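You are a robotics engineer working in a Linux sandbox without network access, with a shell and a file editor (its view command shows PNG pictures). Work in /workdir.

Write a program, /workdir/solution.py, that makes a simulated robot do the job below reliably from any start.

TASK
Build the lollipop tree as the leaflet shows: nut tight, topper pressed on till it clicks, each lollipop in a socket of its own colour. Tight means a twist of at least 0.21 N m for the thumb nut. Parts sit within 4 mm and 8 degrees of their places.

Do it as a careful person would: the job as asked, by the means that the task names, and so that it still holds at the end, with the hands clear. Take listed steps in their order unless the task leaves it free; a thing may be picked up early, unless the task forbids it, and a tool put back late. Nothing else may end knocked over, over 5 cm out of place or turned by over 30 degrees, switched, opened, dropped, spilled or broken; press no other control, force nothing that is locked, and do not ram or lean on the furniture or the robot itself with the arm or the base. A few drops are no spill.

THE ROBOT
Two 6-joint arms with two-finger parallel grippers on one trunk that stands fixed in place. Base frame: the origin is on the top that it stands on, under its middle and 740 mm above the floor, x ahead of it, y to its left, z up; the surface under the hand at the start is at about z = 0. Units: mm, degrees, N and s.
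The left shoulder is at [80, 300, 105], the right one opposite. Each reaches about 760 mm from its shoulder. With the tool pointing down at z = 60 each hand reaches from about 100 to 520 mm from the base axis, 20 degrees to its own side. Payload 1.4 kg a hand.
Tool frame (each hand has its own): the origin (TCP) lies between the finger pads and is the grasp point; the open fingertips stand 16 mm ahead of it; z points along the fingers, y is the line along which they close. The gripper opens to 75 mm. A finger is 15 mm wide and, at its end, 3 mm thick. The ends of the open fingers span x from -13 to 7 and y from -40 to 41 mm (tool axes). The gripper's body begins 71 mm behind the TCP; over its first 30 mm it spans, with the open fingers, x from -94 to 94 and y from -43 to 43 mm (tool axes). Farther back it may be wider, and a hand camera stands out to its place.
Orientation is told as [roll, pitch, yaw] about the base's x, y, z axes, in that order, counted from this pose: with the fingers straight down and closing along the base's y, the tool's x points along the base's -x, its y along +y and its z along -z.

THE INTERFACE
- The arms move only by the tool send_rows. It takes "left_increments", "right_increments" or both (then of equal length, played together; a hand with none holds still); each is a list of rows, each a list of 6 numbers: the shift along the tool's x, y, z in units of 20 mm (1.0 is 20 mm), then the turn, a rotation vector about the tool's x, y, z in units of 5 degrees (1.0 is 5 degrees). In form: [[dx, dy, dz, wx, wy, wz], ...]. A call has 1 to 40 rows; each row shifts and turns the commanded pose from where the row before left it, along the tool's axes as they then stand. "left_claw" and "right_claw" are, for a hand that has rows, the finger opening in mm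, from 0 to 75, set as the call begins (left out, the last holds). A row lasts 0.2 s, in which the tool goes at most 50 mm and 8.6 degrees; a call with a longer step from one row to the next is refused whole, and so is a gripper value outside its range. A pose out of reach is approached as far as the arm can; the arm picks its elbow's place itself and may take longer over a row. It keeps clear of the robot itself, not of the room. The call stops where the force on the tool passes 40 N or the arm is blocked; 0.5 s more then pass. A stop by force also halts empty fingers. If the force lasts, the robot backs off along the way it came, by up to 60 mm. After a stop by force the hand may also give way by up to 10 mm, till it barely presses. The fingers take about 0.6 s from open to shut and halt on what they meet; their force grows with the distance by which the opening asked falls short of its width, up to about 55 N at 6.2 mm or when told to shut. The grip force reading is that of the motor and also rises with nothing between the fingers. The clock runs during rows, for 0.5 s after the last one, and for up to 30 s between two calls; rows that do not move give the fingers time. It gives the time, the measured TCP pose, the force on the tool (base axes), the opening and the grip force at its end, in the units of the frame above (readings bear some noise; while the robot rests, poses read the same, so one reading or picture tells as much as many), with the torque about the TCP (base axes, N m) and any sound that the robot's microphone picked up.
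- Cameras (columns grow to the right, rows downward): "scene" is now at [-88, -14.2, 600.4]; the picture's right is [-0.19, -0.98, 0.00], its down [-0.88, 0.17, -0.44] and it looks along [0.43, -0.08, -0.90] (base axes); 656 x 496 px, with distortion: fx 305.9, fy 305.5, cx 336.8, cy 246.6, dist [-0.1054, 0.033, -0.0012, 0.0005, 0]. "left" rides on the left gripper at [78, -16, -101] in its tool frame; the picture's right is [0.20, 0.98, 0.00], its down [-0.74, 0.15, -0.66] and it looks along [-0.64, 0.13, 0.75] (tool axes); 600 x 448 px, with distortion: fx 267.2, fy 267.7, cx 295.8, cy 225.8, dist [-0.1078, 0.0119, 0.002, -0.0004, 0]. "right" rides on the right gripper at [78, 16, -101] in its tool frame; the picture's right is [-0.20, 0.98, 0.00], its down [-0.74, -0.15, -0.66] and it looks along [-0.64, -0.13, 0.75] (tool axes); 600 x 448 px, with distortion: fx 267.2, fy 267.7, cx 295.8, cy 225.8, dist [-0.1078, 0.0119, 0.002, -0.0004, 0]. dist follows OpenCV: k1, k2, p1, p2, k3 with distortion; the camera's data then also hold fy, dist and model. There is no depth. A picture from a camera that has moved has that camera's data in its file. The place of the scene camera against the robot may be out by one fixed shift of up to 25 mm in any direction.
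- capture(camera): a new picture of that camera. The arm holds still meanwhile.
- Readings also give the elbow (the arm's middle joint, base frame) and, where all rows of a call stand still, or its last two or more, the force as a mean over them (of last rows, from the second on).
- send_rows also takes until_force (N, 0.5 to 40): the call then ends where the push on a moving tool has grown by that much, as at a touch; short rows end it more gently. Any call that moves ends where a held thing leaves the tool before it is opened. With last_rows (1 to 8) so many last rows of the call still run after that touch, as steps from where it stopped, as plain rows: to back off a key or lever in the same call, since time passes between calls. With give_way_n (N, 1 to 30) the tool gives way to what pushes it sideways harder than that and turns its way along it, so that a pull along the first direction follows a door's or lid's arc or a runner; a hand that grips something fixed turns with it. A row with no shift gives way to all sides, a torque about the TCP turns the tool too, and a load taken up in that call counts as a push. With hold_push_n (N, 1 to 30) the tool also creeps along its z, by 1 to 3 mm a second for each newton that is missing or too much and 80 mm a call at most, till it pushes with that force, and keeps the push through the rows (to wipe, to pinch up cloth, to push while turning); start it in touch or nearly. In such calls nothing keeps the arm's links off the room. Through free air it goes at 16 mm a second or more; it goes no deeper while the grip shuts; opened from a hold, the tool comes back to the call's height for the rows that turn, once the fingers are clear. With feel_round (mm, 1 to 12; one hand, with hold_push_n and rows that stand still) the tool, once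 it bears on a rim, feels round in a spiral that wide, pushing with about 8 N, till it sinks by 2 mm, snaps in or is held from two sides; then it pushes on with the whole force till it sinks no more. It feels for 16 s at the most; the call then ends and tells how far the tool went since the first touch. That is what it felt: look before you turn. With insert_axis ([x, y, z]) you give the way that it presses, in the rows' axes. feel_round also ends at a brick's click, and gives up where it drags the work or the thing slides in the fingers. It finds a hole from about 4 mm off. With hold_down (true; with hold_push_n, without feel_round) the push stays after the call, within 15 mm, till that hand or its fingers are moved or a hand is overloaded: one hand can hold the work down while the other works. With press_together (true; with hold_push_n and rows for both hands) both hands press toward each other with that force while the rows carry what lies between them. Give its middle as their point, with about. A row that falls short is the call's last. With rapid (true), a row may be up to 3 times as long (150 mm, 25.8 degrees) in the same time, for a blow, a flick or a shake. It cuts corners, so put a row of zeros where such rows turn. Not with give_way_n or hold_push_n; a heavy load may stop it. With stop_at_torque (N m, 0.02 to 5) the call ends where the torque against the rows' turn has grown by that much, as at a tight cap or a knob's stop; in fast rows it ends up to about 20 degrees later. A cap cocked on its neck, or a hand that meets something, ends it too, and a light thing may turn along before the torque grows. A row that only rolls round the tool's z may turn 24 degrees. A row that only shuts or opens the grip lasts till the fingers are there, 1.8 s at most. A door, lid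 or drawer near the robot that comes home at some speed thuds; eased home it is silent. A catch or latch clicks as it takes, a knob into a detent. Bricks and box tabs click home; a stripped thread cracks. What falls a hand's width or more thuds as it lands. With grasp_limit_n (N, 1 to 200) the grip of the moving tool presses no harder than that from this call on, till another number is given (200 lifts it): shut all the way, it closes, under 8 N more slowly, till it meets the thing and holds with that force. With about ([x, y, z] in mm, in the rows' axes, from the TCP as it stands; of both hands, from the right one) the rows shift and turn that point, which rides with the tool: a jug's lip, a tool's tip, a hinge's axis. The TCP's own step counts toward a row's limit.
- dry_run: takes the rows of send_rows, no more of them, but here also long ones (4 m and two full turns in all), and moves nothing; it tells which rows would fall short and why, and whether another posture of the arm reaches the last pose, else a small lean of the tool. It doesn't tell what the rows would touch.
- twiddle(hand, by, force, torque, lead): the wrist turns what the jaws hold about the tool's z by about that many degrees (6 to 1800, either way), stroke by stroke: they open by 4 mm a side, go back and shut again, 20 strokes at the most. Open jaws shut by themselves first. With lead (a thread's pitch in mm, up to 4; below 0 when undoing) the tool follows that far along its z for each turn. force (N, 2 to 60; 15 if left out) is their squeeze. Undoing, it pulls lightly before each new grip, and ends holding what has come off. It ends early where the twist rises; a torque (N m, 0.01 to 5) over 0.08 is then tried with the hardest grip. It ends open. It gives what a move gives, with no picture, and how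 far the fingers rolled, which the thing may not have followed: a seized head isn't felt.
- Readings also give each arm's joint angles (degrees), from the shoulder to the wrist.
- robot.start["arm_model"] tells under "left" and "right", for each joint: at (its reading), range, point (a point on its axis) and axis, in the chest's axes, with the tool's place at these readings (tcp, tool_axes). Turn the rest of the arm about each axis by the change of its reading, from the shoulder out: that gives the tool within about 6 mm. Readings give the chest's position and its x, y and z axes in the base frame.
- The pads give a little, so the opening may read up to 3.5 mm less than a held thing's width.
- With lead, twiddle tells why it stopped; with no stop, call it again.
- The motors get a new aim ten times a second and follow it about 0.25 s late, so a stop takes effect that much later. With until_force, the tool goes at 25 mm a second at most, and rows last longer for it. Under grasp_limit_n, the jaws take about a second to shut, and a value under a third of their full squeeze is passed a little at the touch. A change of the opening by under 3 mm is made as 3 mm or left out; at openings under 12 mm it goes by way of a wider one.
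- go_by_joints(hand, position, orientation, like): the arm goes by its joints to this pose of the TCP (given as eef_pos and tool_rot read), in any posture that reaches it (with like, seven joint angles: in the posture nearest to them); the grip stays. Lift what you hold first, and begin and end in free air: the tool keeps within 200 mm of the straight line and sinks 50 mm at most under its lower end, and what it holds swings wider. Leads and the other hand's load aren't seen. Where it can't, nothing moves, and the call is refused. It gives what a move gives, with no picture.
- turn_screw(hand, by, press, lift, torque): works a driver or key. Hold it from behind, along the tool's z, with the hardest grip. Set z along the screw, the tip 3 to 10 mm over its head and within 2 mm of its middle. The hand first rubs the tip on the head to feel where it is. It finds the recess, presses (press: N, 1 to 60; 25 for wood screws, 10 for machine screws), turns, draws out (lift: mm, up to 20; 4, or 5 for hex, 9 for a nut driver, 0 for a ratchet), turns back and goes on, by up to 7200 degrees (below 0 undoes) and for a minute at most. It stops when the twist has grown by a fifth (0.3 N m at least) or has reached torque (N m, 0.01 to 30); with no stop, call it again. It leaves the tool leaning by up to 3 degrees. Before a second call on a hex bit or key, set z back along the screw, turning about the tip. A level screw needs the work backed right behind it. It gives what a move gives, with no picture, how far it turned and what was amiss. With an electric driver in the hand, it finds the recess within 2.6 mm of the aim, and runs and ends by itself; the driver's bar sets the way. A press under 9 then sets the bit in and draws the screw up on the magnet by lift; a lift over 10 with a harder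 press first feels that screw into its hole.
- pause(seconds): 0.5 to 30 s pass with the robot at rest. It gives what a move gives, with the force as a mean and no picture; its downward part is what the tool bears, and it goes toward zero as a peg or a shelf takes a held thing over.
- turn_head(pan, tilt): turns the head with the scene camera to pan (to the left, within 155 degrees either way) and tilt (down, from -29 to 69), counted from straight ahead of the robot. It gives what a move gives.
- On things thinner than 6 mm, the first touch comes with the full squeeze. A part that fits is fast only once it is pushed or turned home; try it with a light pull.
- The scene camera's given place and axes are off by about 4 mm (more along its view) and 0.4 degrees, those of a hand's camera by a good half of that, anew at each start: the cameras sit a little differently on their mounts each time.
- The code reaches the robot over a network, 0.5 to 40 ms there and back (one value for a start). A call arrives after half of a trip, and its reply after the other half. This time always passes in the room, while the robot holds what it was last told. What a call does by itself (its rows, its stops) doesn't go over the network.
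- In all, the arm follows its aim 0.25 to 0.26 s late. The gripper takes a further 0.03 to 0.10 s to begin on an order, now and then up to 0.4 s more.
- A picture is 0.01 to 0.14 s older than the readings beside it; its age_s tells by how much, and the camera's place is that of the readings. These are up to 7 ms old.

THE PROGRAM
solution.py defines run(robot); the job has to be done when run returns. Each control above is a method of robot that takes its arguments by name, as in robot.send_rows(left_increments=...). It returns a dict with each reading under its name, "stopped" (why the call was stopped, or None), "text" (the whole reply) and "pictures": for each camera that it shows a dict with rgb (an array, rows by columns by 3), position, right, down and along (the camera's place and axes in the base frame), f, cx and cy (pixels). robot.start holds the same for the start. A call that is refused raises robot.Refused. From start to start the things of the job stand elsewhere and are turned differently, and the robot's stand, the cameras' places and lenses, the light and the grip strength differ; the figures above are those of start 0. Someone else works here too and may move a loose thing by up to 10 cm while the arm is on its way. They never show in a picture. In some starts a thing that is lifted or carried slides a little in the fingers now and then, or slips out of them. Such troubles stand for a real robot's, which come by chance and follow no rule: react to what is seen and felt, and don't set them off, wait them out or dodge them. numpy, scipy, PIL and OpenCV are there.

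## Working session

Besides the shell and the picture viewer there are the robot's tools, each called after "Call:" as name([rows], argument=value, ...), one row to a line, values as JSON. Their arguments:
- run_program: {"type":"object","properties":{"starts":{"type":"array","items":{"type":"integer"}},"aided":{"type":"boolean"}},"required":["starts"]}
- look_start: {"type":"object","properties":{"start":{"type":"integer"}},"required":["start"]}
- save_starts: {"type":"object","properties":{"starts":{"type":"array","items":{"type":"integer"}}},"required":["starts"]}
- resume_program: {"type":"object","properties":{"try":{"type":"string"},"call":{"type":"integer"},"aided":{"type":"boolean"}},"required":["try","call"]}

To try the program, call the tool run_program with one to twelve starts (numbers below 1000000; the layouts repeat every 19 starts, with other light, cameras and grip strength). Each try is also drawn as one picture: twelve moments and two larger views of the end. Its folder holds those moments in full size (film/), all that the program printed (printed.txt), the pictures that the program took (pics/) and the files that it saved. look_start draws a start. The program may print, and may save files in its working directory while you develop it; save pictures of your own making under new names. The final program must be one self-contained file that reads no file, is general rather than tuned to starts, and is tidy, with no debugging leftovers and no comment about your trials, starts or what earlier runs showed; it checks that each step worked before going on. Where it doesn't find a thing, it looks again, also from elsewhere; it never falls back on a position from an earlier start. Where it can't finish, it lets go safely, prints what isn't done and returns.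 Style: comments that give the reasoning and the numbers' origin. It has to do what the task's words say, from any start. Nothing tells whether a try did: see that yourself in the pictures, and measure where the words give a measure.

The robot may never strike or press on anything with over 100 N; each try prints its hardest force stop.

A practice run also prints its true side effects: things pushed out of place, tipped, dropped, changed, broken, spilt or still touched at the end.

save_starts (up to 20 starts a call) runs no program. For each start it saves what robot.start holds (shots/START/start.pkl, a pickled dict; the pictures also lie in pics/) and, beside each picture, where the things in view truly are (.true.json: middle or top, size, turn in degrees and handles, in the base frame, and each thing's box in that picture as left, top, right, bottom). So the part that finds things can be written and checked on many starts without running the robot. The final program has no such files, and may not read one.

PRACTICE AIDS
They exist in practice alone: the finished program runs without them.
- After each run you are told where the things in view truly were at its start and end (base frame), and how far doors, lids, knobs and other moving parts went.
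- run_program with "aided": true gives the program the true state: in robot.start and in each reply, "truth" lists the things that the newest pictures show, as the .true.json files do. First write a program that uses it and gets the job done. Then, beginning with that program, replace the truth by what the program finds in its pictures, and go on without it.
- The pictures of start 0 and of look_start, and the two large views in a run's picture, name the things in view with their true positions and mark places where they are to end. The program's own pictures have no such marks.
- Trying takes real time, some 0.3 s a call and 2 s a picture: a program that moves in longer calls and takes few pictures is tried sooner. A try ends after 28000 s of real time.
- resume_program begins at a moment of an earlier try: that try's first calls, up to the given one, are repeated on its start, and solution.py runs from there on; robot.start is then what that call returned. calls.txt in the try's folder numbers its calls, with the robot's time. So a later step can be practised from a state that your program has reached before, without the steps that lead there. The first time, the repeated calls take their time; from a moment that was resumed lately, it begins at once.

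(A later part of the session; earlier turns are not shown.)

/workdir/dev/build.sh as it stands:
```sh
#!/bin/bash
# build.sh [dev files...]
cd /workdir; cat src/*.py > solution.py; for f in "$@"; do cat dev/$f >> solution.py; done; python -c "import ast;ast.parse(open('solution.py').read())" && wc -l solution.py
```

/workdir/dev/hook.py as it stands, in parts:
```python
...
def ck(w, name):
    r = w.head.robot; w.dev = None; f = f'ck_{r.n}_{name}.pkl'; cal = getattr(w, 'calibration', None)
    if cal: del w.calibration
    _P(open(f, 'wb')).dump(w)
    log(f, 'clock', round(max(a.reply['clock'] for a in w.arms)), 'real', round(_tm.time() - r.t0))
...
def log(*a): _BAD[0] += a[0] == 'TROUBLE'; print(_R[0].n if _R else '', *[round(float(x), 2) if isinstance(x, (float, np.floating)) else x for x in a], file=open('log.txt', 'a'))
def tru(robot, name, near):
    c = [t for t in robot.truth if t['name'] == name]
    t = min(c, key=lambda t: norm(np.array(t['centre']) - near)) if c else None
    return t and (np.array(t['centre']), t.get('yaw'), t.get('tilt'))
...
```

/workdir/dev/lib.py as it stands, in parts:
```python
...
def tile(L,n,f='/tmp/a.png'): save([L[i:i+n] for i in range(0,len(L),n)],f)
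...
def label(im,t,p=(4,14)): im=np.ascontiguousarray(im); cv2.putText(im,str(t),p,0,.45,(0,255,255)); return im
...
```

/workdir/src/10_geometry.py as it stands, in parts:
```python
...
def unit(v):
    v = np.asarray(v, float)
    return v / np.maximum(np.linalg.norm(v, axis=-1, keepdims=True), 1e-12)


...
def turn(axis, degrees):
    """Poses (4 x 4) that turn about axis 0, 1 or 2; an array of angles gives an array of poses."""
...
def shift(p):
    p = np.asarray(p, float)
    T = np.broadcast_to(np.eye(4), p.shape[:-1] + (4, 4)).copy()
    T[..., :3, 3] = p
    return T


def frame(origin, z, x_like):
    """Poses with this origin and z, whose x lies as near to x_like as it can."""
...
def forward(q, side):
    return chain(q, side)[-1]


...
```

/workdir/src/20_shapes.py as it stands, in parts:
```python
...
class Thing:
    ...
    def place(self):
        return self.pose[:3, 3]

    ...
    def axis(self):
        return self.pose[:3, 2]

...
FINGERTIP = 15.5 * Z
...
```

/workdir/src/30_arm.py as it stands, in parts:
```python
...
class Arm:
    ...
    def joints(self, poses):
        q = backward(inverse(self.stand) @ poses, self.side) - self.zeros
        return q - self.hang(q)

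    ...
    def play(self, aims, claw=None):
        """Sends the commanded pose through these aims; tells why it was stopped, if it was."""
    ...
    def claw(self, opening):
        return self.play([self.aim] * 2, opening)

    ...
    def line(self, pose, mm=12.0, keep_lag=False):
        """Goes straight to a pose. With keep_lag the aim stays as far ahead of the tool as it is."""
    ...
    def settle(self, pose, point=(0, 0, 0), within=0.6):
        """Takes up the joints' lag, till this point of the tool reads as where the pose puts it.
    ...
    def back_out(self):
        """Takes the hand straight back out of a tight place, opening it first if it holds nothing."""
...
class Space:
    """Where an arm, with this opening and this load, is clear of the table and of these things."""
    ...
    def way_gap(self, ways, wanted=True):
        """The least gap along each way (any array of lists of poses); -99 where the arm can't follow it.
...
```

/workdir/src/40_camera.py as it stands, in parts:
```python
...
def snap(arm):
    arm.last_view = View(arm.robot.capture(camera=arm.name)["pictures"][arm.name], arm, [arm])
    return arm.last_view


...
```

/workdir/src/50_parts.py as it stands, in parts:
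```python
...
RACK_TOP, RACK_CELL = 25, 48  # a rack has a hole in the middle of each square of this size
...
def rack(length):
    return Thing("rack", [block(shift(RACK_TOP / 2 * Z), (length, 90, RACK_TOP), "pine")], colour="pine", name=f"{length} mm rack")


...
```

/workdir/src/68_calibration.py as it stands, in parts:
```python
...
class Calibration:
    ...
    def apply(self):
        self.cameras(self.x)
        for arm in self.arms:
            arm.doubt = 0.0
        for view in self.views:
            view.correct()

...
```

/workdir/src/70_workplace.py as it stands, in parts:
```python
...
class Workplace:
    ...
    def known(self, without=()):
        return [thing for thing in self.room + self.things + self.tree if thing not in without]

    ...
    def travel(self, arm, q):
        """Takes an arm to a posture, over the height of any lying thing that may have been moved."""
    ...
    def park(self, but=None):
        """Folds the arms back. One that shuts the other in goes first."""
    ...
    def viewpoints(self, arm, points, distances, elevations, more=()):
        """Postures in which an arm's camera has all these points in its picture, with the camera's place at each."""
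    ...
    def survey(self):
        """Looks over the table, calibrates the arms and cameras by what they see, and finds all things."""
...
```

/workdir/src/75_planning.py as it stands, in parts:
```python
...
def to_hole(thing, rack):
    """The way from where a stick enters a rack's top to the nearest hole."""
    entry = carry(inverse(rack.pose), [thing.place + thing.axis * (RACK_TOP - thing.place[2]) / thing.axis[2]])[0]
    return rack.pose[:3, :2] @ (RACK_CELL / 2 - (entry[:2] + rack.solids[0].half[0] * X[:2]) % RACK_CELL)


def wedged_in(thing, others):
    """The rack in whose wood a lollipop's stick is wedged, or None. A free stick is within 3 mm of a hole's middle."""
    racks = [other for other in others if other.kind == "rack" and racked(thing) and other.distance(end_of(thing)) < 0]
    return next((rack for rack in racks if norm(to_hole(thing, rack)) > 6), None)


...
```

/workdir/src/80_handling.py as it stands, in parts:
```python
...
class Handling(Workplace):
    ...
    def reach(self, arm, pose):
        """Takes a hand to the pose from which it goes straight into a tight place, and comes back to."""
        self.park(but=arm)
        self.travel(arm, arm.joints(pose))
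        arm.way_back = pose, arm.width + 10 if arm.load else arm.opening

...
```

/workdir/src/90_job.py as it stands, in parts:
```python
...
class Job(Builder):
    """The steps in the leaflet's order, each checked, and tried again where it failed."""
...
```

View /tmp/a.png

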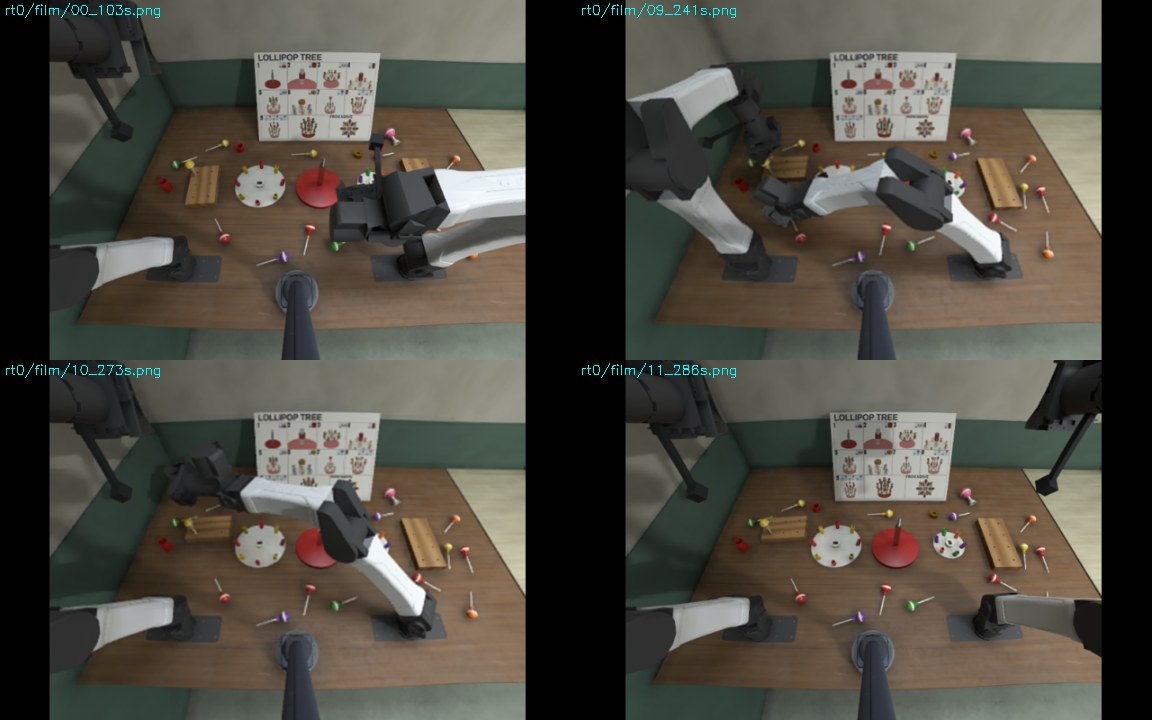

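```bash
cd /workdir; cp src/80_handling.py dev/old/80_twist.py; cat > dev/e15.py <<'EOF'
def experiment(robot, w):
    if w is None:
        w = Job(robot); w.survey(); ck(w, 'survey')
    w.play = 12; w.searched = None; w.failed = []
    for a in w.arms: a.width = 0; a.aim = a.read
    thing = [t for t in w.things if wedged_in(t, w.things)][0]; rack = wedged_in(thing, w.things); self = w
    arm = w.arms[0]
    way = to_hole(thing, rack); along = rack.pose[:3, 0] * np.sign(way @ rack.pose[:3, 0])
    entry = thing.place + thing.axis * (RACK_TOP - thing.place[2]) / thing.axis[2]
    end = rack.solids[0].half[0] - (entry - rack.place) @ along
    log('way', way, end)
    ROLL = 8
    best = []
    for s in (1, -1):
        # the fingertips' middle
        down = Rotation.from_rotvec(np.cross(Z, along) * ROLL, degrees=True).apply(-Z)
        tips = frame(entry + along * (end - 30) + way - (way @ along) * along + 0 * Z, down, s * np.cross(Z, along)) @ turn(1, -10)
        pose = shift(1.0 * Z) @ tips @ shift(-FINGERTIP)
        best.append((Space(arm, self.known([thing, rack]), 75).way_gap(shift([0 * Z, 40 * Z, 80 * Z]) @ pose[None, None])[0], pose))
    log('gaps', [b[0] for b in best])
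    pose = max(best, key=lambda b: b[0])[1]
    arm.claw(75); w.reach(arm, shift(80 * Z) @ pose); snap(arm)
    arm.line(shift(8 * Z) @ pose); arm.settle(pose, FINGERTIP); snap(arm)
    o = arm.partner
    q, eyes = w.viewpoints(o, [entry + 20 * Z], (150, 260), (8, 35), [])
    sc = np.abs(unit(eyes - entry) @ rack.pose[:3, 1]); log('watch', len(q), sc.max() if len(q) else 0)
    if len(q): w.travel(o, q[sc.argmax()]); snap(o)
    for op in (66, 58, 50, 44, 38, 33, 28, 24, 20, 16):
        aim = shift((0, 0, 0)) @ pose
        pose_k = shift(along * (66 - max(op, 26)) * 0.4 - Z * (66 - max(op, 26)) * 0.07) @ pose
        stopped = arm.play([forward(arm.joints(pose_k), arm.side)] * 3, op)
        snap(arm); snap(o)
        log('op', op, stopped, arm.opening, arm.reply[arm.name + '_grip_force'], (arm.pose - pose)[:3, 3], arm.force, tru(robot, thing.name, thing.place))
    arm.claw(60); snap(arm); snap(o); log('open', tru(robot, thing.name, thing.place))
    arm.way_back = shift(80 * Z) @ arm.pose, 60; arm.back_out(); snap(arm); snap(o)
    w.park()
EOF
dev/build.sh hook.py e15.py
```

```text
2839 solution.py
```

Call:
resume_program(try="023_start0", call=60, aided=true)

```text
start 0: the program ran to its end; ended at 153 s after 46 calls; force stops 1, the hardest at 40 N; side effects: none; picture: runs/049_start0/film.png
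truly, at the start (base frame, mm): short sleeve middle [485.0, 202.0, 11.0], turned -13.0 degrees; long sleeve middle [312.0, 422.0, 23.0], turned -7.0 degrees; large tier middle [325.0, 115.0, 15.0], turned -89.0 degrees; small tier middle [324.0, -253.0, 15.0], turned 13.0 degrees; red lollipop middle [141.0, -32.0, 9.0], turned 76.0 degrees; yellow lollipop middle [273.0, -493.0, 9.0], turned 78.0 degrees; red lollipop middle [259.0, -555.0, 9.0], turned 91.0 degrees; yellow lollipop middle [348.0, 326.0, 51.0], turned 108.0 degrees; red lollipop middle [180.0, -387.0, 9.0], turned 151.0 degrees; yellow lollipop middle [453.0, -32.0, 9.0], turned -5.0 degrees; red lollipop middle [167.0, 216.0, 9.0], turned -56.0 degrees; yellow lollipop middle [495.0, 290.0, 9.0], turned 19.0 degrees; green lollipop middle [130.0, -134.0, 9.0], turned -158.0 degrees; purple lollipop middle [82.0, 62.0, 9.0], turned 15.0 degrees; orange lollipop middle [112.0, -498.0, 9.0], turned -120.0 degrees; green lollipop middle [424.0, 395.0, 9.0], turned -146.0 degrees
truly, at the end (base frame, mm): short sleeve middle [485.0, 202.0, 11.0], turned -13.0 degrees; long sleeve middle [312.0, 422.0, 23.0], turned -7.0 degrees; large tier middle [325.0, 115.0, 15.0], turned -89.0 degrees; small tier middle [324.0, -253.0, 15.0], turned 13.0 degrees; red lollipop middle [141.0, -32.0, 9.0], turned 76.0 degrees; yellow lollipop middle [273.0, -493.0, 9.0], turned 78.0 degrees; red lollipop middle [259.0, -555.0, 9.0], turned 91.0 degrees; yellow lollipop middle [364.0, 349.0, 31.0], turned 109.0 degrees; red lollipop middle [180.0, -387.0, 9.0], turned 151.0 degrees; yellow lollipop middle [453.0, -32.0, 9.0], turned -5.0 degrees; red lollipop middle [167.0, 216.0, 9.0], turned -56.0 degrees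; yellow lollipop middle [495.0, 290.0, 9.0], turned 19.0 degrees; green lollipop middle [130.0, -134.0, 9.0], turned -158.0 degrees; purple lollipop middle [82.0, 62.0, 9.0], turned 15.0 degrees; orange lollipop middle [112.0, -498.0, 9.0], turned -120.0 degrees; green lollipop middle [424.0, 395.0, 9.0], turned -146.0 degrees
```

```bash
cd /workdir; cat runs/049_start0/log.txt; cat > /tmp/t34.py <<'EOF'
exec(open('/workdir/dev/lib.py').read())
fs=sorted(glob.glob(f'/workdir/runs/{sys.argv[1]}_start0/pics/*{sys.argv[2]}.png'))[:16]
a,b,c,d,z=eval(sys.argv[3]) if len(sys.argv)>3 else (0,448,0,600,.6)
tile([label(cv2.resize(cv2.imread(f)[a:b,c:d,::-1],None,fx=z,fy=z,interpolation=cv2.INTER_CUBIC),f[29:]) for f in fs],4)
EOF
python /tmp/t34.py 049 left "(40,300,170,430,1.3)"
```

```text
60 way [13.3 -0.3  0. ] 37.21
60 gaps [np.float64(12.089270253257482), np.float64(12.332473588144637)]
66 watch 11 0.88
71 op 66 None 66.0 0.0 [-0.7  0.6 -1.5] [-1.  -0.8  0.3] (array([348., 326.,  51.]), 108.0, 0)
74 op 58 None 57.9 0.1 [ 2.3  0.7 -2. ] [-1.2 -0.5 -0.9] (array([348., 326.,  51.]), 108.0, 0)
77 op 50 None 50.4 0.6 [ 5.3  1.8 -1. ] [-2.8 -0.5 -2.6] (array([351., 331.,  51.]), 113.0, 5)
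80 op 44 None 44.4 0.1 [ 7.9  1.6 -2.4] [-1.   0.5  0.7] (array([353., 340.,  51.]), 106.0, 11)
83 op 38 None 38.4 0.1 [11.3  2.  -2.4] [ 0.2 -0.6  0.7] (array([356., 343.,  49.]), 98.0, 19)
86 op 33 None 33.6 0.0 [13.5  1.7 -1.9] [-0.9 -0.1  0.3] (array([358., 347.,  48.]), 100.0, 23)
89 op 28 None 28.5 0.1 [15.2  1.2 -2. ] [-0.7  0.2  0.9] (array([358., 350.,  47.]), 94.0, 27)
92 op 24 None 24.6 0.0 [16.9  1.1 -1.5] [-1.1 -0.5  1.1] (array([360., 352.,  46.]), 92.0, 31)
95 op 20 stopped in row 2 (left hand): the force on the tool passed its limit at 40 N (the readings are from after the stop); the commanded pose is now the measured one 22.2 20.6 [22.5  1.2  0.3] [-0.5  0.7 -0.6] (array([362., 348.,  45.]), 105.0, 35)
98 op 16 None 21.9 52.6 [18.4  4.1  0.1] [-0.5  4.5  4.1] (array([356., 350.,  44.]), 110.0, 41)
101 open (array([356., 348.,  41.]), 111.0, 41)
```

View /tmp/a.png

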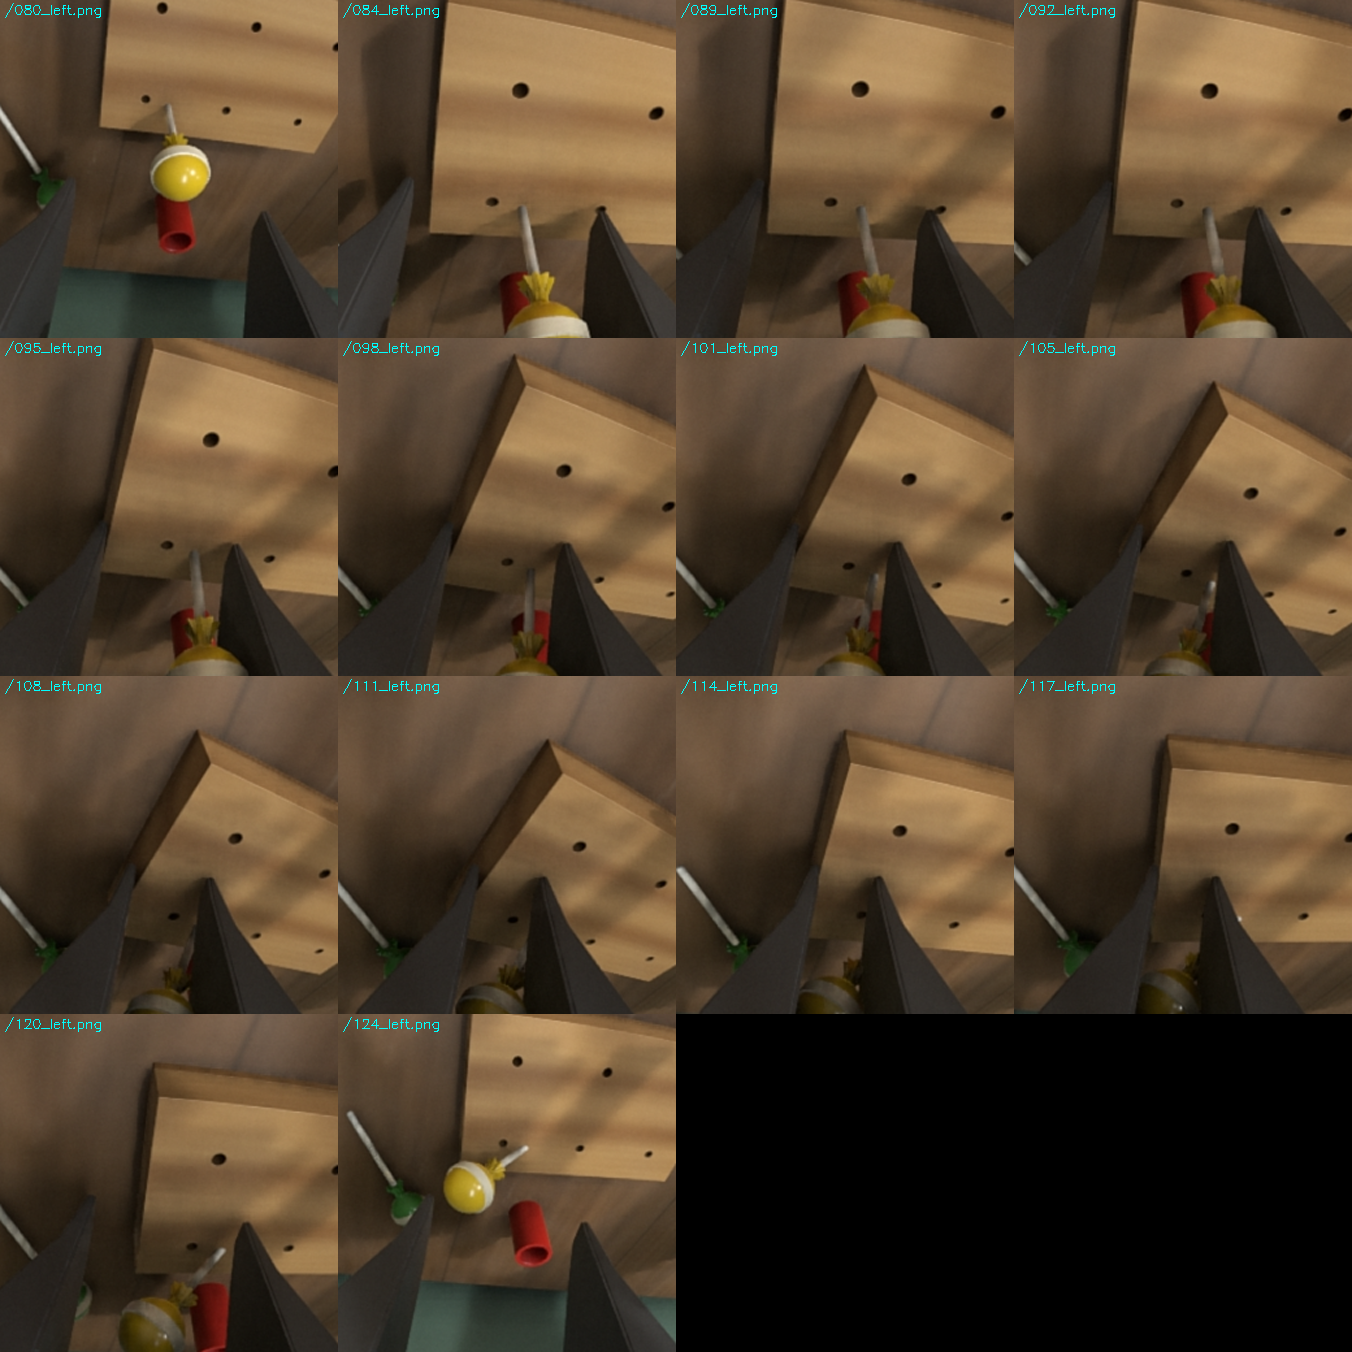

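```bash
cd /workdir; for r in 032 033 034 035 036 037 039; do echo "== $r"; cut -c1-220 runs/${r}_start0/log.txt | head -16; done
```

```text
== 032
60 score 18.0 [ 0.1  0.1 -1. ]
67 shut None 0.42 [ 1.6  2.4 10.1] 25.8 24.4 rack 0.51 z at stick 2.27 [302.6 307.5   3.2] 1.11 -8.81 (array([348., 327.,  52.]), 103.0, 1)
69 lift None 3.38 [ 0.9 -0.5 -3. ] 25.8 23.7 rack 1.0 z at stick 3.28 [301.8 310.8   2.8] 0.88 -10.6 (array([347., 328.,  55.]), 102.0, 2)
71 lift None 9.15 [ 0.  -1.6 -7.1] 25.8 24.1 rack 0.99 z at stick 8.44 [303.9 318.8   6.3] 6.18 -10.89 (array([348., 330.,  60.]), 102.0, 6)
74 twist None 10.0 [ 1.7 -0.5  2. ] 25.8 24.5 rack 0.12 z at stick 9.63 [301.2 320.8   6.8] 9.28 -15.08 (array([354., 331.,  63.]), 72.0, 9)
77 twist None 10.82 [ 1.4 -1.  -3.5] 25.8 23.9 rack 0.07 z at stick 10.62 [299.7 323.7   8.2] 10.78 -16.46 (array([353., 331.,  64.]), 72.0, 10)
80 twist None 12.42 [-0.1 -0.2  0.2] 25.5 23.8 rack 1.0 z at stick 12.48 [297.9 327.6   8.8] 6.22 -24.52 (array([351., 326.,  64.]), 78.0, 6)
82 twist stopped in row 40 (left hand): the held thing left the tool; the commanded pose is now the measured one 15.76 [ 1.4 -0.8  0.7] 22.8 0.0 rack 0.32 z at stick 3.83 [294.3 333.    2. ] 2.17 -15.94 (array([342., 310
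86 twist None 17.57 [ 1.2 -0.3  0.4] 22.8 0.1 rack 0.3 z at stick -2.31 [294.3 333.2  -0.7] 2.06 -15.74 (array([342., 310.,  51.]), 92.0, 6)
89 twist None 19.97 [ 1.  -0.5  1.2] 22.8 0.2 rack 0.3 z at stick -2.61 [294.2 333.6  -0.8] 2.3 -15.65 (array([342., 310.,  51.]), 92.0, 6)
92 twist None 20.75 [0.9 0.8 0.5] 22.8 0.1 rack 0.32 z at stick -3.8 [294.1 333.7  -1.3] 3.07 -15.64 (array([342., 310.,  51.]), 91.0, 6)
95 twist None 22.78 [ 1.1 -0.8  0.5] 22.8 0.0 rack 0.3 z at stick -5.27 [294.  333.3  -1.9] 4.03 -15.64 (array([342., 310.,  51.]), 92.0, 6)
98 twist None 24.14 [0.4 0.8 1. ] 22.8 0.1 rack 0.32 z at stick -4.55 [294.  333.3  -1.5] 3.72 -15.57 (array([345., 309.,  51.]), 92.0, 4)
101 twist None 26.74 [-0.6  0.4 -0.3] 22.8 0.0 rack 0.32 z at stick -3.67 [294.2 333.3  -1.3] 2.93 -15.71 (array([345., 309.,  51.]), 92.0, 4)
104 twist None 28.23 [-0.5 -0.3 -0.2] 22.8 0.1 rack 0.32 z at stick -2.65 [294.3 332.7  -1. ] 2.06 -15.74 (array([345., 309.,  51.]), 92.0, 4)
107 twist None 30.23 [ 1.  -0.5  1.5] 22.8 0.0 rack 0.32 z at stick -2.64 [294.2 333.2  -0.8] 2.29 -15.52 (array([345., 309.,  51.]), 92.0, 4)
== 033
60 score 18.0 [-0.   0.4 -0.9] [-1.  0.  0.] [1.  0.1 0. ]
70 shut None [1.6 0.7 0.2] [1.5 0.1 6.3] 25.2 rack 0.98 [312.8 297.9   1.1] 0.24 5.28 stick 0.81 [34.4 27.3] [  0.1   0.2 -57. ] (array([350., 326.,  52.]), 108.0, 1)
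72 rock 14 stopped in row 11 (left hand): the force on the to [29.3  2.7 -1.8] [-0.6 -0.6  0. ] 25.5 rack 0.46 [312.1 304.   -2.7] 7.37 7.41 stick 0.75 [52.7 15.8] [ -8.5   7.3 -55.9] (array([373., 327.,  52.]), 110.0, 8
74 rock -14 stopped in row 5 (left hand): the force on the too [21.2  4.  -2.3] [-1.6  0.1  1.2] 25.5 rack 0.6 [313.4 310.   -4.4] 6.12 6.37 stick 0.78 [41.6 14.7] [ -8.4   6.4 -56. ] (array([364., 329.,  52.]), 109.0, 9
76 rock 14 stopped in row 3 (left hand): the force on the too [19.1  3.9 -1.8] [-1.6  2.9  1.4] 25.5 rack 0.68 [312.4 313.4  -8.6] 2.2 6.77 stick 0.73 [42.  13.2] [ -6.5   3.  -56.6] (array([363., 329.,  53.]), 109.0, 7)
78 rock -14 stopped in row 2 (left hand): the force on the too [21.7  4.6 -2.1] [ 2.8  1.2 -0.6] 25.5 rack 0.71 [313.5 314.8 -11.6] 0.3 6.61 stick 0.69 [44.3 11.6] [ -6.1   0.1 -56.7] (array([366., 330.,  52.]), 109.0, 6
80 rock 14 stopped in row 11 (left hand): the force on the to [13.1  4.3 -2. ] [-0.3 -1.6  0.1] 25.5 rack 0.73 [313.  316.2 -11.4] 0.26 7.6 stick 0.66 [44.3 11.2] [ -0.2   0.  -57. ] (array([361., 329.,  53.]), 110.0, 1)
82 rock -14 stopped in row 8 (left hand): the force on the too [24.   2.8 -2.5] [-0.3 -0.3 -0.1] 25.5 rack 0.69 [314.9 314.8 -12. ] 0.48 6.08 stick 0.72 [45.4 12.5] [ -5.8   1.6 -56.7] (array([369., 330.,  52.]), 108.0, 
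84 rock 14 stopped in row 3 (left hand): the force on the too [21.8  4.  -2.3] [-3.2  0.8  0.1] 25.5 rack 0.71 [314.2 317.6 -12.7] 0.2 5.73 stick 0.69 [44.9 10.9] [ -4.9   1.  -56.8] (array([367., 331.,  52.]), 109.0, 5)
86 rock -14 stopped in row 10 (left hand): the force on the to [15.3  2.6 -2.2] [0.2 0.6 0. ] 25.2 rack 0.73 [311.6 315.8 -11.8] 0.64 5.19 stick 0.64 [44.6 11.5] [ -2.    0.9 -57. ] (array([362., 329.,  53.]), 108.0, 2)
88 mid None [15.6  1.5 -1.4] [1.1 0.4 0.8] 25.5 rack 0.71 [311.6 314.4 -12.1] 0.91 5.64 stick 0.69 [44.7 11.2] [ -2.1   1.3 -56.9] (array([362., 329.,  53.]), 108.0, 2)
90 up None [15.   1.   6.2] [ 0.6  0.5 -1. ] 25.2 rack 0.74 [314.8 317.2  -6.3] 3.3 5.67 stick 0.72 [42.4 13.1] [ -3.1   0.2 -56.9] (array([362., 330.,  59.]), 108.0, 3)
92 up None [15.   0.6 23.6] [-2.2  0.5 -8.9] 25.5 rack 0.43 [314.7 319.7  -6.9] 5.77 7.16 stick 0.6 [46.1 15.7] [  0.4   0.7 -57. ] (array([363., 332.,  75.]), 109.0, 8)
== 034
60 grasp 18.0 [-0.2 -1.  -0.2] 0.7 171
60 grasp 18.0 [-0.5 -0.9 -0.2] 0.7 150
60 grasp 18.0 [-0.8 -0.6 -0.2] 0.7 157
60 grasp 18.0 [-0.9 -0.3 -0.2] 0.73 175
60 grasp 18.0 [-1.  -0.  -0.2] 0.74 202
60 grasp 18.0 [-0.9  0.3 -0.2] 0.75 244
60 grasp 18.0 [-0.8  0.6 -0.2] 0.78 299
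60 grasp 18.0 [-0.5  0.8 -0.2] 0.78 308
60 plan [35.3 26.7 83.1] [19.2 21.1 25. ] 0.85 [ 0.3  0.8 -0.4] [ 0.9 -0.4 -0.1] [-0.8  0.6 -0.2]
76 stopped in row 18 (right hand): the arm was blocked (hand on something outside); the commanded pose is now the measured one [ 0.1  0.8 -0.7] [ 0.  -8.2 -4.9  0.9  0.3 -1. ]
80 shut None [0. 0. 0.] [-2.3  0.2  0.2] [ 0.9 -1.4 -1.7] 25.5 other [0.3 0.  0.2] [327.1 305.1  43.9] (array([348., 330.,  53.]), 113.0, 2)
83 twist None [-1.1  0.6  2.8] [-1.9 -0.5 -6.4] [-0.3 -0.1 -1.2] 25.5 other [-0.3  0.3  0.6] [327.8 305.8  46.1] (array([354., 323.,  53.]), 97.0, 15)
86 twist None [ 0.1 -0.1  7.1] [ 2.8 -1.9 -3.5] [ 2.3  1.  -1.1] 25.5 other [ 0.2  0.1 -0.8] [326.5 306.7  45.8] (array([361., 320.,  55.]), 99.0, 13)
89 twist stopped in row 6 (left hand): the held thing left the tool;  [-1.2 -1.7 15.9] [-2.4  0.  -1.1] [-0.3 -0.6 -0.5] 0.0 other [0.9 0.2 0.5] [326.7 306.5  45.8] (array([371., 322.,  52.]), 135.0, 10)
90 stopped in row 18 (right hand): the arm was blocked (hand on something outside); the commanded pose is now the measured one
== 035
60 grasp 18.0 [-0.2 -1.  -0.2] 0.62 53
60 grasp 18.0 [-0.5 -0.9 -0.2] 0.53 39
60 grasp 18.0 [-0.8 -0.6 -0.2] 0.53 40
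60 grasp 18.0 [-0.9 -0.3 -0.2] 0.55 47
60 grasp 18.0 [-1.  -0.  -0.2] 0.67 72
60 grasp 18.0 [-0.9  0.3 -0.2] 0.65 119
60 grasp 18.0 [-0.8  0.6 -0.2] 0.69 163
60 grasp 18.0 [-0.5  0.8 -0.2] 0.62 173
60 plan [35.3 26.7 83.1] [ 8.3  9.5 25. ] 0.75 [ 0.6  0.5 -0.7] [-0.6  0.8  0. ] [-0.8  0.6 -0.2]
76 stopped in row 16 (right hand): the arm was blocked (hand on something outside); the commanded pose is now the measured one [ 0.5  1.  -0.3] [ 0.   4.6 -1.7 -1.2 -0.1  0.6]
80 shut None [0. 0. 0.] [-0.6 -1.1  0.1] [ 5.   0.8 -1.4] 24.9 other [-0.1  0.4  0.8] [315.2 299.2  42.5] (array([350., 328.,  52.]), 114.0, 1)
83 twist None [-1.2  2.7  1.9] [-1.9 -2.  -6.4] [ 3.1  0.3 -1.7] 25.2 other [-0.7 -0.7  2.1] [313.9 302.3  45.7] (array([356., 324.,  55.]), 128.0, 18)
86 twist None [-3.2  1.9  5.9] [1.6 0.2 2. ] [1.6 2.6 0.1] 24.9 other [-0.5  0.7  0.3] [309.9 302.   43.7] (array([361., 325.,  58.]), 148.0, 20)
89 twist None [-2.5  0.1 13. ] [-3.  -1.1 -4.8] [ 1.1  3.  -1.6] 24.0 other [0.7 0.2 0.7] [309.  302.1  43.4] (array([370., 328.,  66.]), 161.0, 37)
92 twist None [-0.1  1.2 25.1] [ 1.1 -0.7  1. ] [ 0.3  0.3 -0.1] 23.7 other [ 0.4  0.  -0.1] [308.6 302.3  43.3] (array([368., 331.,  71.]), 151.0, 30)
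== 036
60 grasp 18.0 [-0.2 -1.  -0.2] 0.54 53
60 grasp 18.0 [-0.5 -0.9 -0.2] 0.51 39
60 grasp 18.0 [-0.8 -0.6 -0.2] 0.51 40
60 grasp 18.0 [-0.9 -0.3 -0.2] 0.51 47
60 grasp 18.0 [-1.  -0.  -0.2] 0.55 72
60 grasp 18.0 [-0.9  0.3 -0.2] 0.51 119
60 grasp 18.0 [-0.8  0.6 -0.2] 0.54 163
60 grasp 18.0 [-0.5  0.8 -0.2] 0.54 173
60 F 6.78 11.5
60 plan [35.3 26.7 83.1] [ 6.1 10.3 25. ] 0.73 [ 0.2  0.7 -0.7] [-0.9  0.3  0.1] [-1.  -0.  -0.2]
76 None [-0.3 -0.2  6.6] [-0.6 -4.5 -0.4  0.8 -0.2 -0.2]
80 shut None [0. 0. 0.] [0.7 1.9 3.5] [-4.9  0.3  2.9] 24.3 other [ 0.3 -1.   7.2] [313.9 294.   40.4] (array([347., 329.,  52.]), 110.0, 1)
83 twist stopped in row 23 (left hand): the force on the tool passed  [4.  1.5 1.3] [-0.8 -2.3 -7. ] [ 4.1 -2.2 -0.2] 24.0 other [ 0.   0.3 -0.5] [315.2 298.4  49.1] (array([347., 331.,  54.]), 77.0, 1)
84 stopped in row 10 (left hand): the force on the tool passed its limit at 40 N (the readings are from after the stop); the commanded pose is now the measured one
87 twist None [-1.4  1.7  3.9] [1.5 0.8 0.9] [-2.4  2.5  1.7] 24.0 other [ 0.9 -0.8  0.9] [320.5 294.6  47. ] (array([340., 330.,  60.]), 100.0, 2)
90 twist None [-2.6  2.2 10.6] [ 0.2 -0.4 -1.2] [0.3 0.1 0.4] 23.7 other [ 0.5 -0.8 -0.2] [320.3 294.3  46.5] (array([339., 331.,  67.]), 102.0, 3)
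== 037
60 rack [310.4 299.5   0.2] 5.49
60 hold [35.3 26.7] [-20.3  -7.6] 0.48 7.56 [-0.   0.8 -0.6]
66 twister 25.0
76 twist [342.6 332.6   5.9] [ 0.2  1.3 27.8] [1.  6.4 2.1] 25.2 [0.4 2.9 7.5] [295.9 275.5  43.1] (array([348., 331.,  51.]), 113.0, 2)
78 twist [345.1 332.1   7.4] [ -0.8  -2.9 -20. ] [ 2.4  3.  -2.7] 24.9 [ 0.3 -3.8 11.4] [295.7 276.5  45. ] (array([345., 324.,  52.]), 125.0, 20)
80 twist [343.3 331.3   6.9] [-0.6 -0.9 -0.3] [-2.2 -1.9 -1. ] 25.2 [0.5 1.  7.3] [297.2 276.5  43.3] (array([344., 325.,  51.]), 101.0, 16)
82 twist [331.1 332.8   9.7] [-0.9  2.5  1.3] [-4.1  1.5 -0.7] 23.7 [ 2.6 -1.7  9.7] [311.  272.8  44.9] (array([323., 329.,  57.]), 100.0, 44)
84 stopped stopped in row 6 (left hand): the held thing left the tool; the commanded pose i
95 twist [334.8 326.4   8.5] [0.7 2.8 1.7] [-2.   0.5 -1.5] 24.9 [ 3.2 -0.8  8. ] [309.8 271.6  41.6] (array([319., 332.,  45.]), 101.0, 41)
97 stopped stopped in row 6 (left hand): the held thing left the tool; the commanded pose i
105 twist [334.8 322.4   4.5] [-0.6  0.2 -0.6] [ 0.1 -0.5 -0.5] 24.3 [ 3.5 -1.1  7.5] [308.9 271.3  41.5] (array([320., 331.,  44.]), 100.0, 46)
107 stopped stopped in row 5 (right hand): the force on the tool passed its limit at 40 N (t
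118 twist [336. 312.  -1.] [-0.4  2.1  0.9] [-2.7  1.  -1.2] 24.9 [ 0.6 -0.6  7.9] [298.7 274.4  43. ] (array([319., 329.,  45.]), 97.0, 42)
120 stopped stopped in row 22 (left hand): the held thing left the tool; the commanded pose 
131 twist [333.3 308.5  -1.3] [-0.1  0.4  0.2] [0.3 0.  0. ] 0.0 [-0.3  0.2  9.1] [296.3 273.8  42.7] (array([330., 319.,  26.]), 73.0, 66)
139 rack [311.7 301.7   0.1] -12.54
== 039
60 [-99.  -99.  -99.   23.4 -99.   25.  -99.   25.  -99.   25. ]
```

```bash
cd /workdir; ls runs/036_start0/pics | tail -12; python /tmp/t34.py 036 "t" "(0,448,0,600,.6)"; ls dev/old/src_036; diff <(sed -n '/^def experiment/,$p' dev/e12.py) /dev/null | cut -c1-260 | head -60
```

```text
113_right.json
113_right.png
116_left.json
116_left.png
117_right.json
117_right.png
119_left.json
119_left.png
120_right.json
120_right.png
124_right.json
124_right.png
00_head.py
10_geometry.py
20_shapes.py
30_arm.py
40_camera.py
50_parts.py
60_fitting.py
65_finding.py
68_calibration.py
70_workplace.py
75_planning.py
80_handling.py
85_building.py
90_job.py
1,50d0
< def experiment(robot, w):
<     w.play = 12; w.searched = None; w.failed = []
<     t = [t for t in w.things if racked(t)][0]
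<     arm, other = w.arms; r = min((x for x in w.things if x.kind == 'rack'), key=lambda x: norm(x.place - t.place))
<     for a in w.arms: a.width = 0; a.aim = a.read
<     A, F, tip = 40, 9, np.array([0, 0, 15.5])
<     def twisted(g, a, h=0): return shift(t.place + h * Z) @ turn(2, a) @ shift(-t.place) @ g
<     H = shift((-6, 0, -5)) @ turn(1, 10); grasps = stances(t)[0] @ TURNS[::2] @ inverse(H)
<     ways = np.array([twisted(g, np.array([-A, -A / 2, 0, A / 2, A])) for g in grasps])
<     sc = w.grasp_scores(arm, t, grasps, BODY) + np.minimum(8, Space(arm, w.known([t]), 40).way_gap(ways))
<     n = 60000
<     points = carry(r.pose, w.rng.uniform(-1, 1, (n, 3)) * (r.solids[0].half - 20) * [1, 1, 0] + RACK_TOP * Z)
<     poses = frame(points, unit(w.rng.normal(size=(n, 3)) * [1, 1, 0] - Z), w.rng.normal(size=(n, 3))) @ shift(-tip)
<     q = other.joints(poses); lead = other.lead(q, -F * Z, points); give = norm((forward(q + lead / F, 1) - forward(q, 1))[:, :3, 3])
<     good = np.flatnonzero((spare(q) > 3) & (spare(q + lead) > 0) & (poses[:, 2, 2] < -0.58))[:1500]
<     hb = hand_balls(0, other.side); hb = hb[hb[:, 2] < -25]; good = good[(carry(poses[good], hb[:, :3])[..., 2] - hb[:, 3]).min(1) > RACK_TOP + 14]
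<     good = good[Space(other, w.known(), 0).way_gap(shift([8 * Z, 45 * Z]) @ poses[good, None]) > 4]
<     local = carry(inverse(r.pose), points[good]); stick = carry(inverse(r.pose), [t.place])[0]; half = r.solids[0].half
<     share = np.min([(half[k] + s * local[:, k]) / (half[k] + s * stick[k]) for k in (0, 1) for s in (-1, 1)], 0)
<     best = (-1,)
<     for g, way, s in zip(grasps, ways, sc):
<         if s < 10: continue
<         mid, rad = arm.balls(arm.joints(way), hand_balls(40, arm.side))
<         swept = Thing('arm', [ball(m, x) for m, x in zip(mid.reshape(-1, 3), rad.ravel())], np.eye(4))
<         gaps = Obstacles([swept]).gap(*other.balls(q[good], hand_balls(0, other.side)))
<         val = np.where(gaps > 20, share * np.minimum(1.5, 78 / give[good] / F), -9)
<         log('grasp', s, g[:3, 0], val.max(), (gaps > 20).sum())
<         if val.max() > best[0]: best = (val.max(), g, poses[good[val.argmax()]], local[val.argmax()], share[val.argmax()], give[good[val.argmax()]])
<     _, g, pose, loc, sh, gv = best; F = min(14, 78 / gv); log('F', F, gv)
<     log('plan', stick, loc, sh, pose[:3, 2], pose[:3, 0], g[:3, 0])
<     if not hasattr(robot, '_r'): return
<     arm.claw(45); w.reach(arm, shift(30 * Z) @ g); v = snap(arm); f = refit(t, [v], w.known([t])); g = shift(f.pose[:3, 3] - t.place) @ g; t.pose = f.pose
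<     arm.line(shift(7 * Z) @ g); arm.settle(g)
<     other.claw(0); w.travel(other, other.joints(shift(45 * Z - 30 * pose[:3, 2] * [1, 1, 0]) @ pose)); other.line(shift(10 * Z) @ pose); other.settle(shift(3 * Z) @ pose, tip)
<     rest = shift(-2 * Z) @ other.aim
<     s = other.press(rest, -F * Z, tip); log(s, other.force, step_of(inverse(pose) @ other.pose)); snap(other)
<     if s: return
<     arm.claw(0); g = arm.pose; t.pose = shift(carry(g, [H[:3, 3]])[0] - t.place) @ t.pose
<     def rep(s, stop=None):
<         snap(arm); snap(other)
<         log(s, stop and stop[:60], (arm.pose - g)[:3, 3], arm.force, arm.torque * 10, arm.opening, 'other', np.array(arm.reply['right_wrist_force']), np.array(arm.reply['right_eef_pos']), tru(robot, t.name, t.place))
<     rep('shut')
<     for k in range(10):
<         h = arm.pose[2, 3] - g[2, 3]
<         if h > 24 or arm.opening < 20: break
<         a = A * np.arcsin(0.95 * np.sin(np.linspace(0, 2 * np.pi, 31))) / np.arcsin(0.95)
<         s = arm.follow(twisted(g, a, max(h, 0) + min(4 + 2 * k, 12)))
<         rep('twist', s)
<         if s: other.note(arm.reply); other.aim = other.read; log(other.press(rest, -F * Z, tip))
<     arm.line(arm.pose); other.press(rest, 0 * Z, tip); snap(other)
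```

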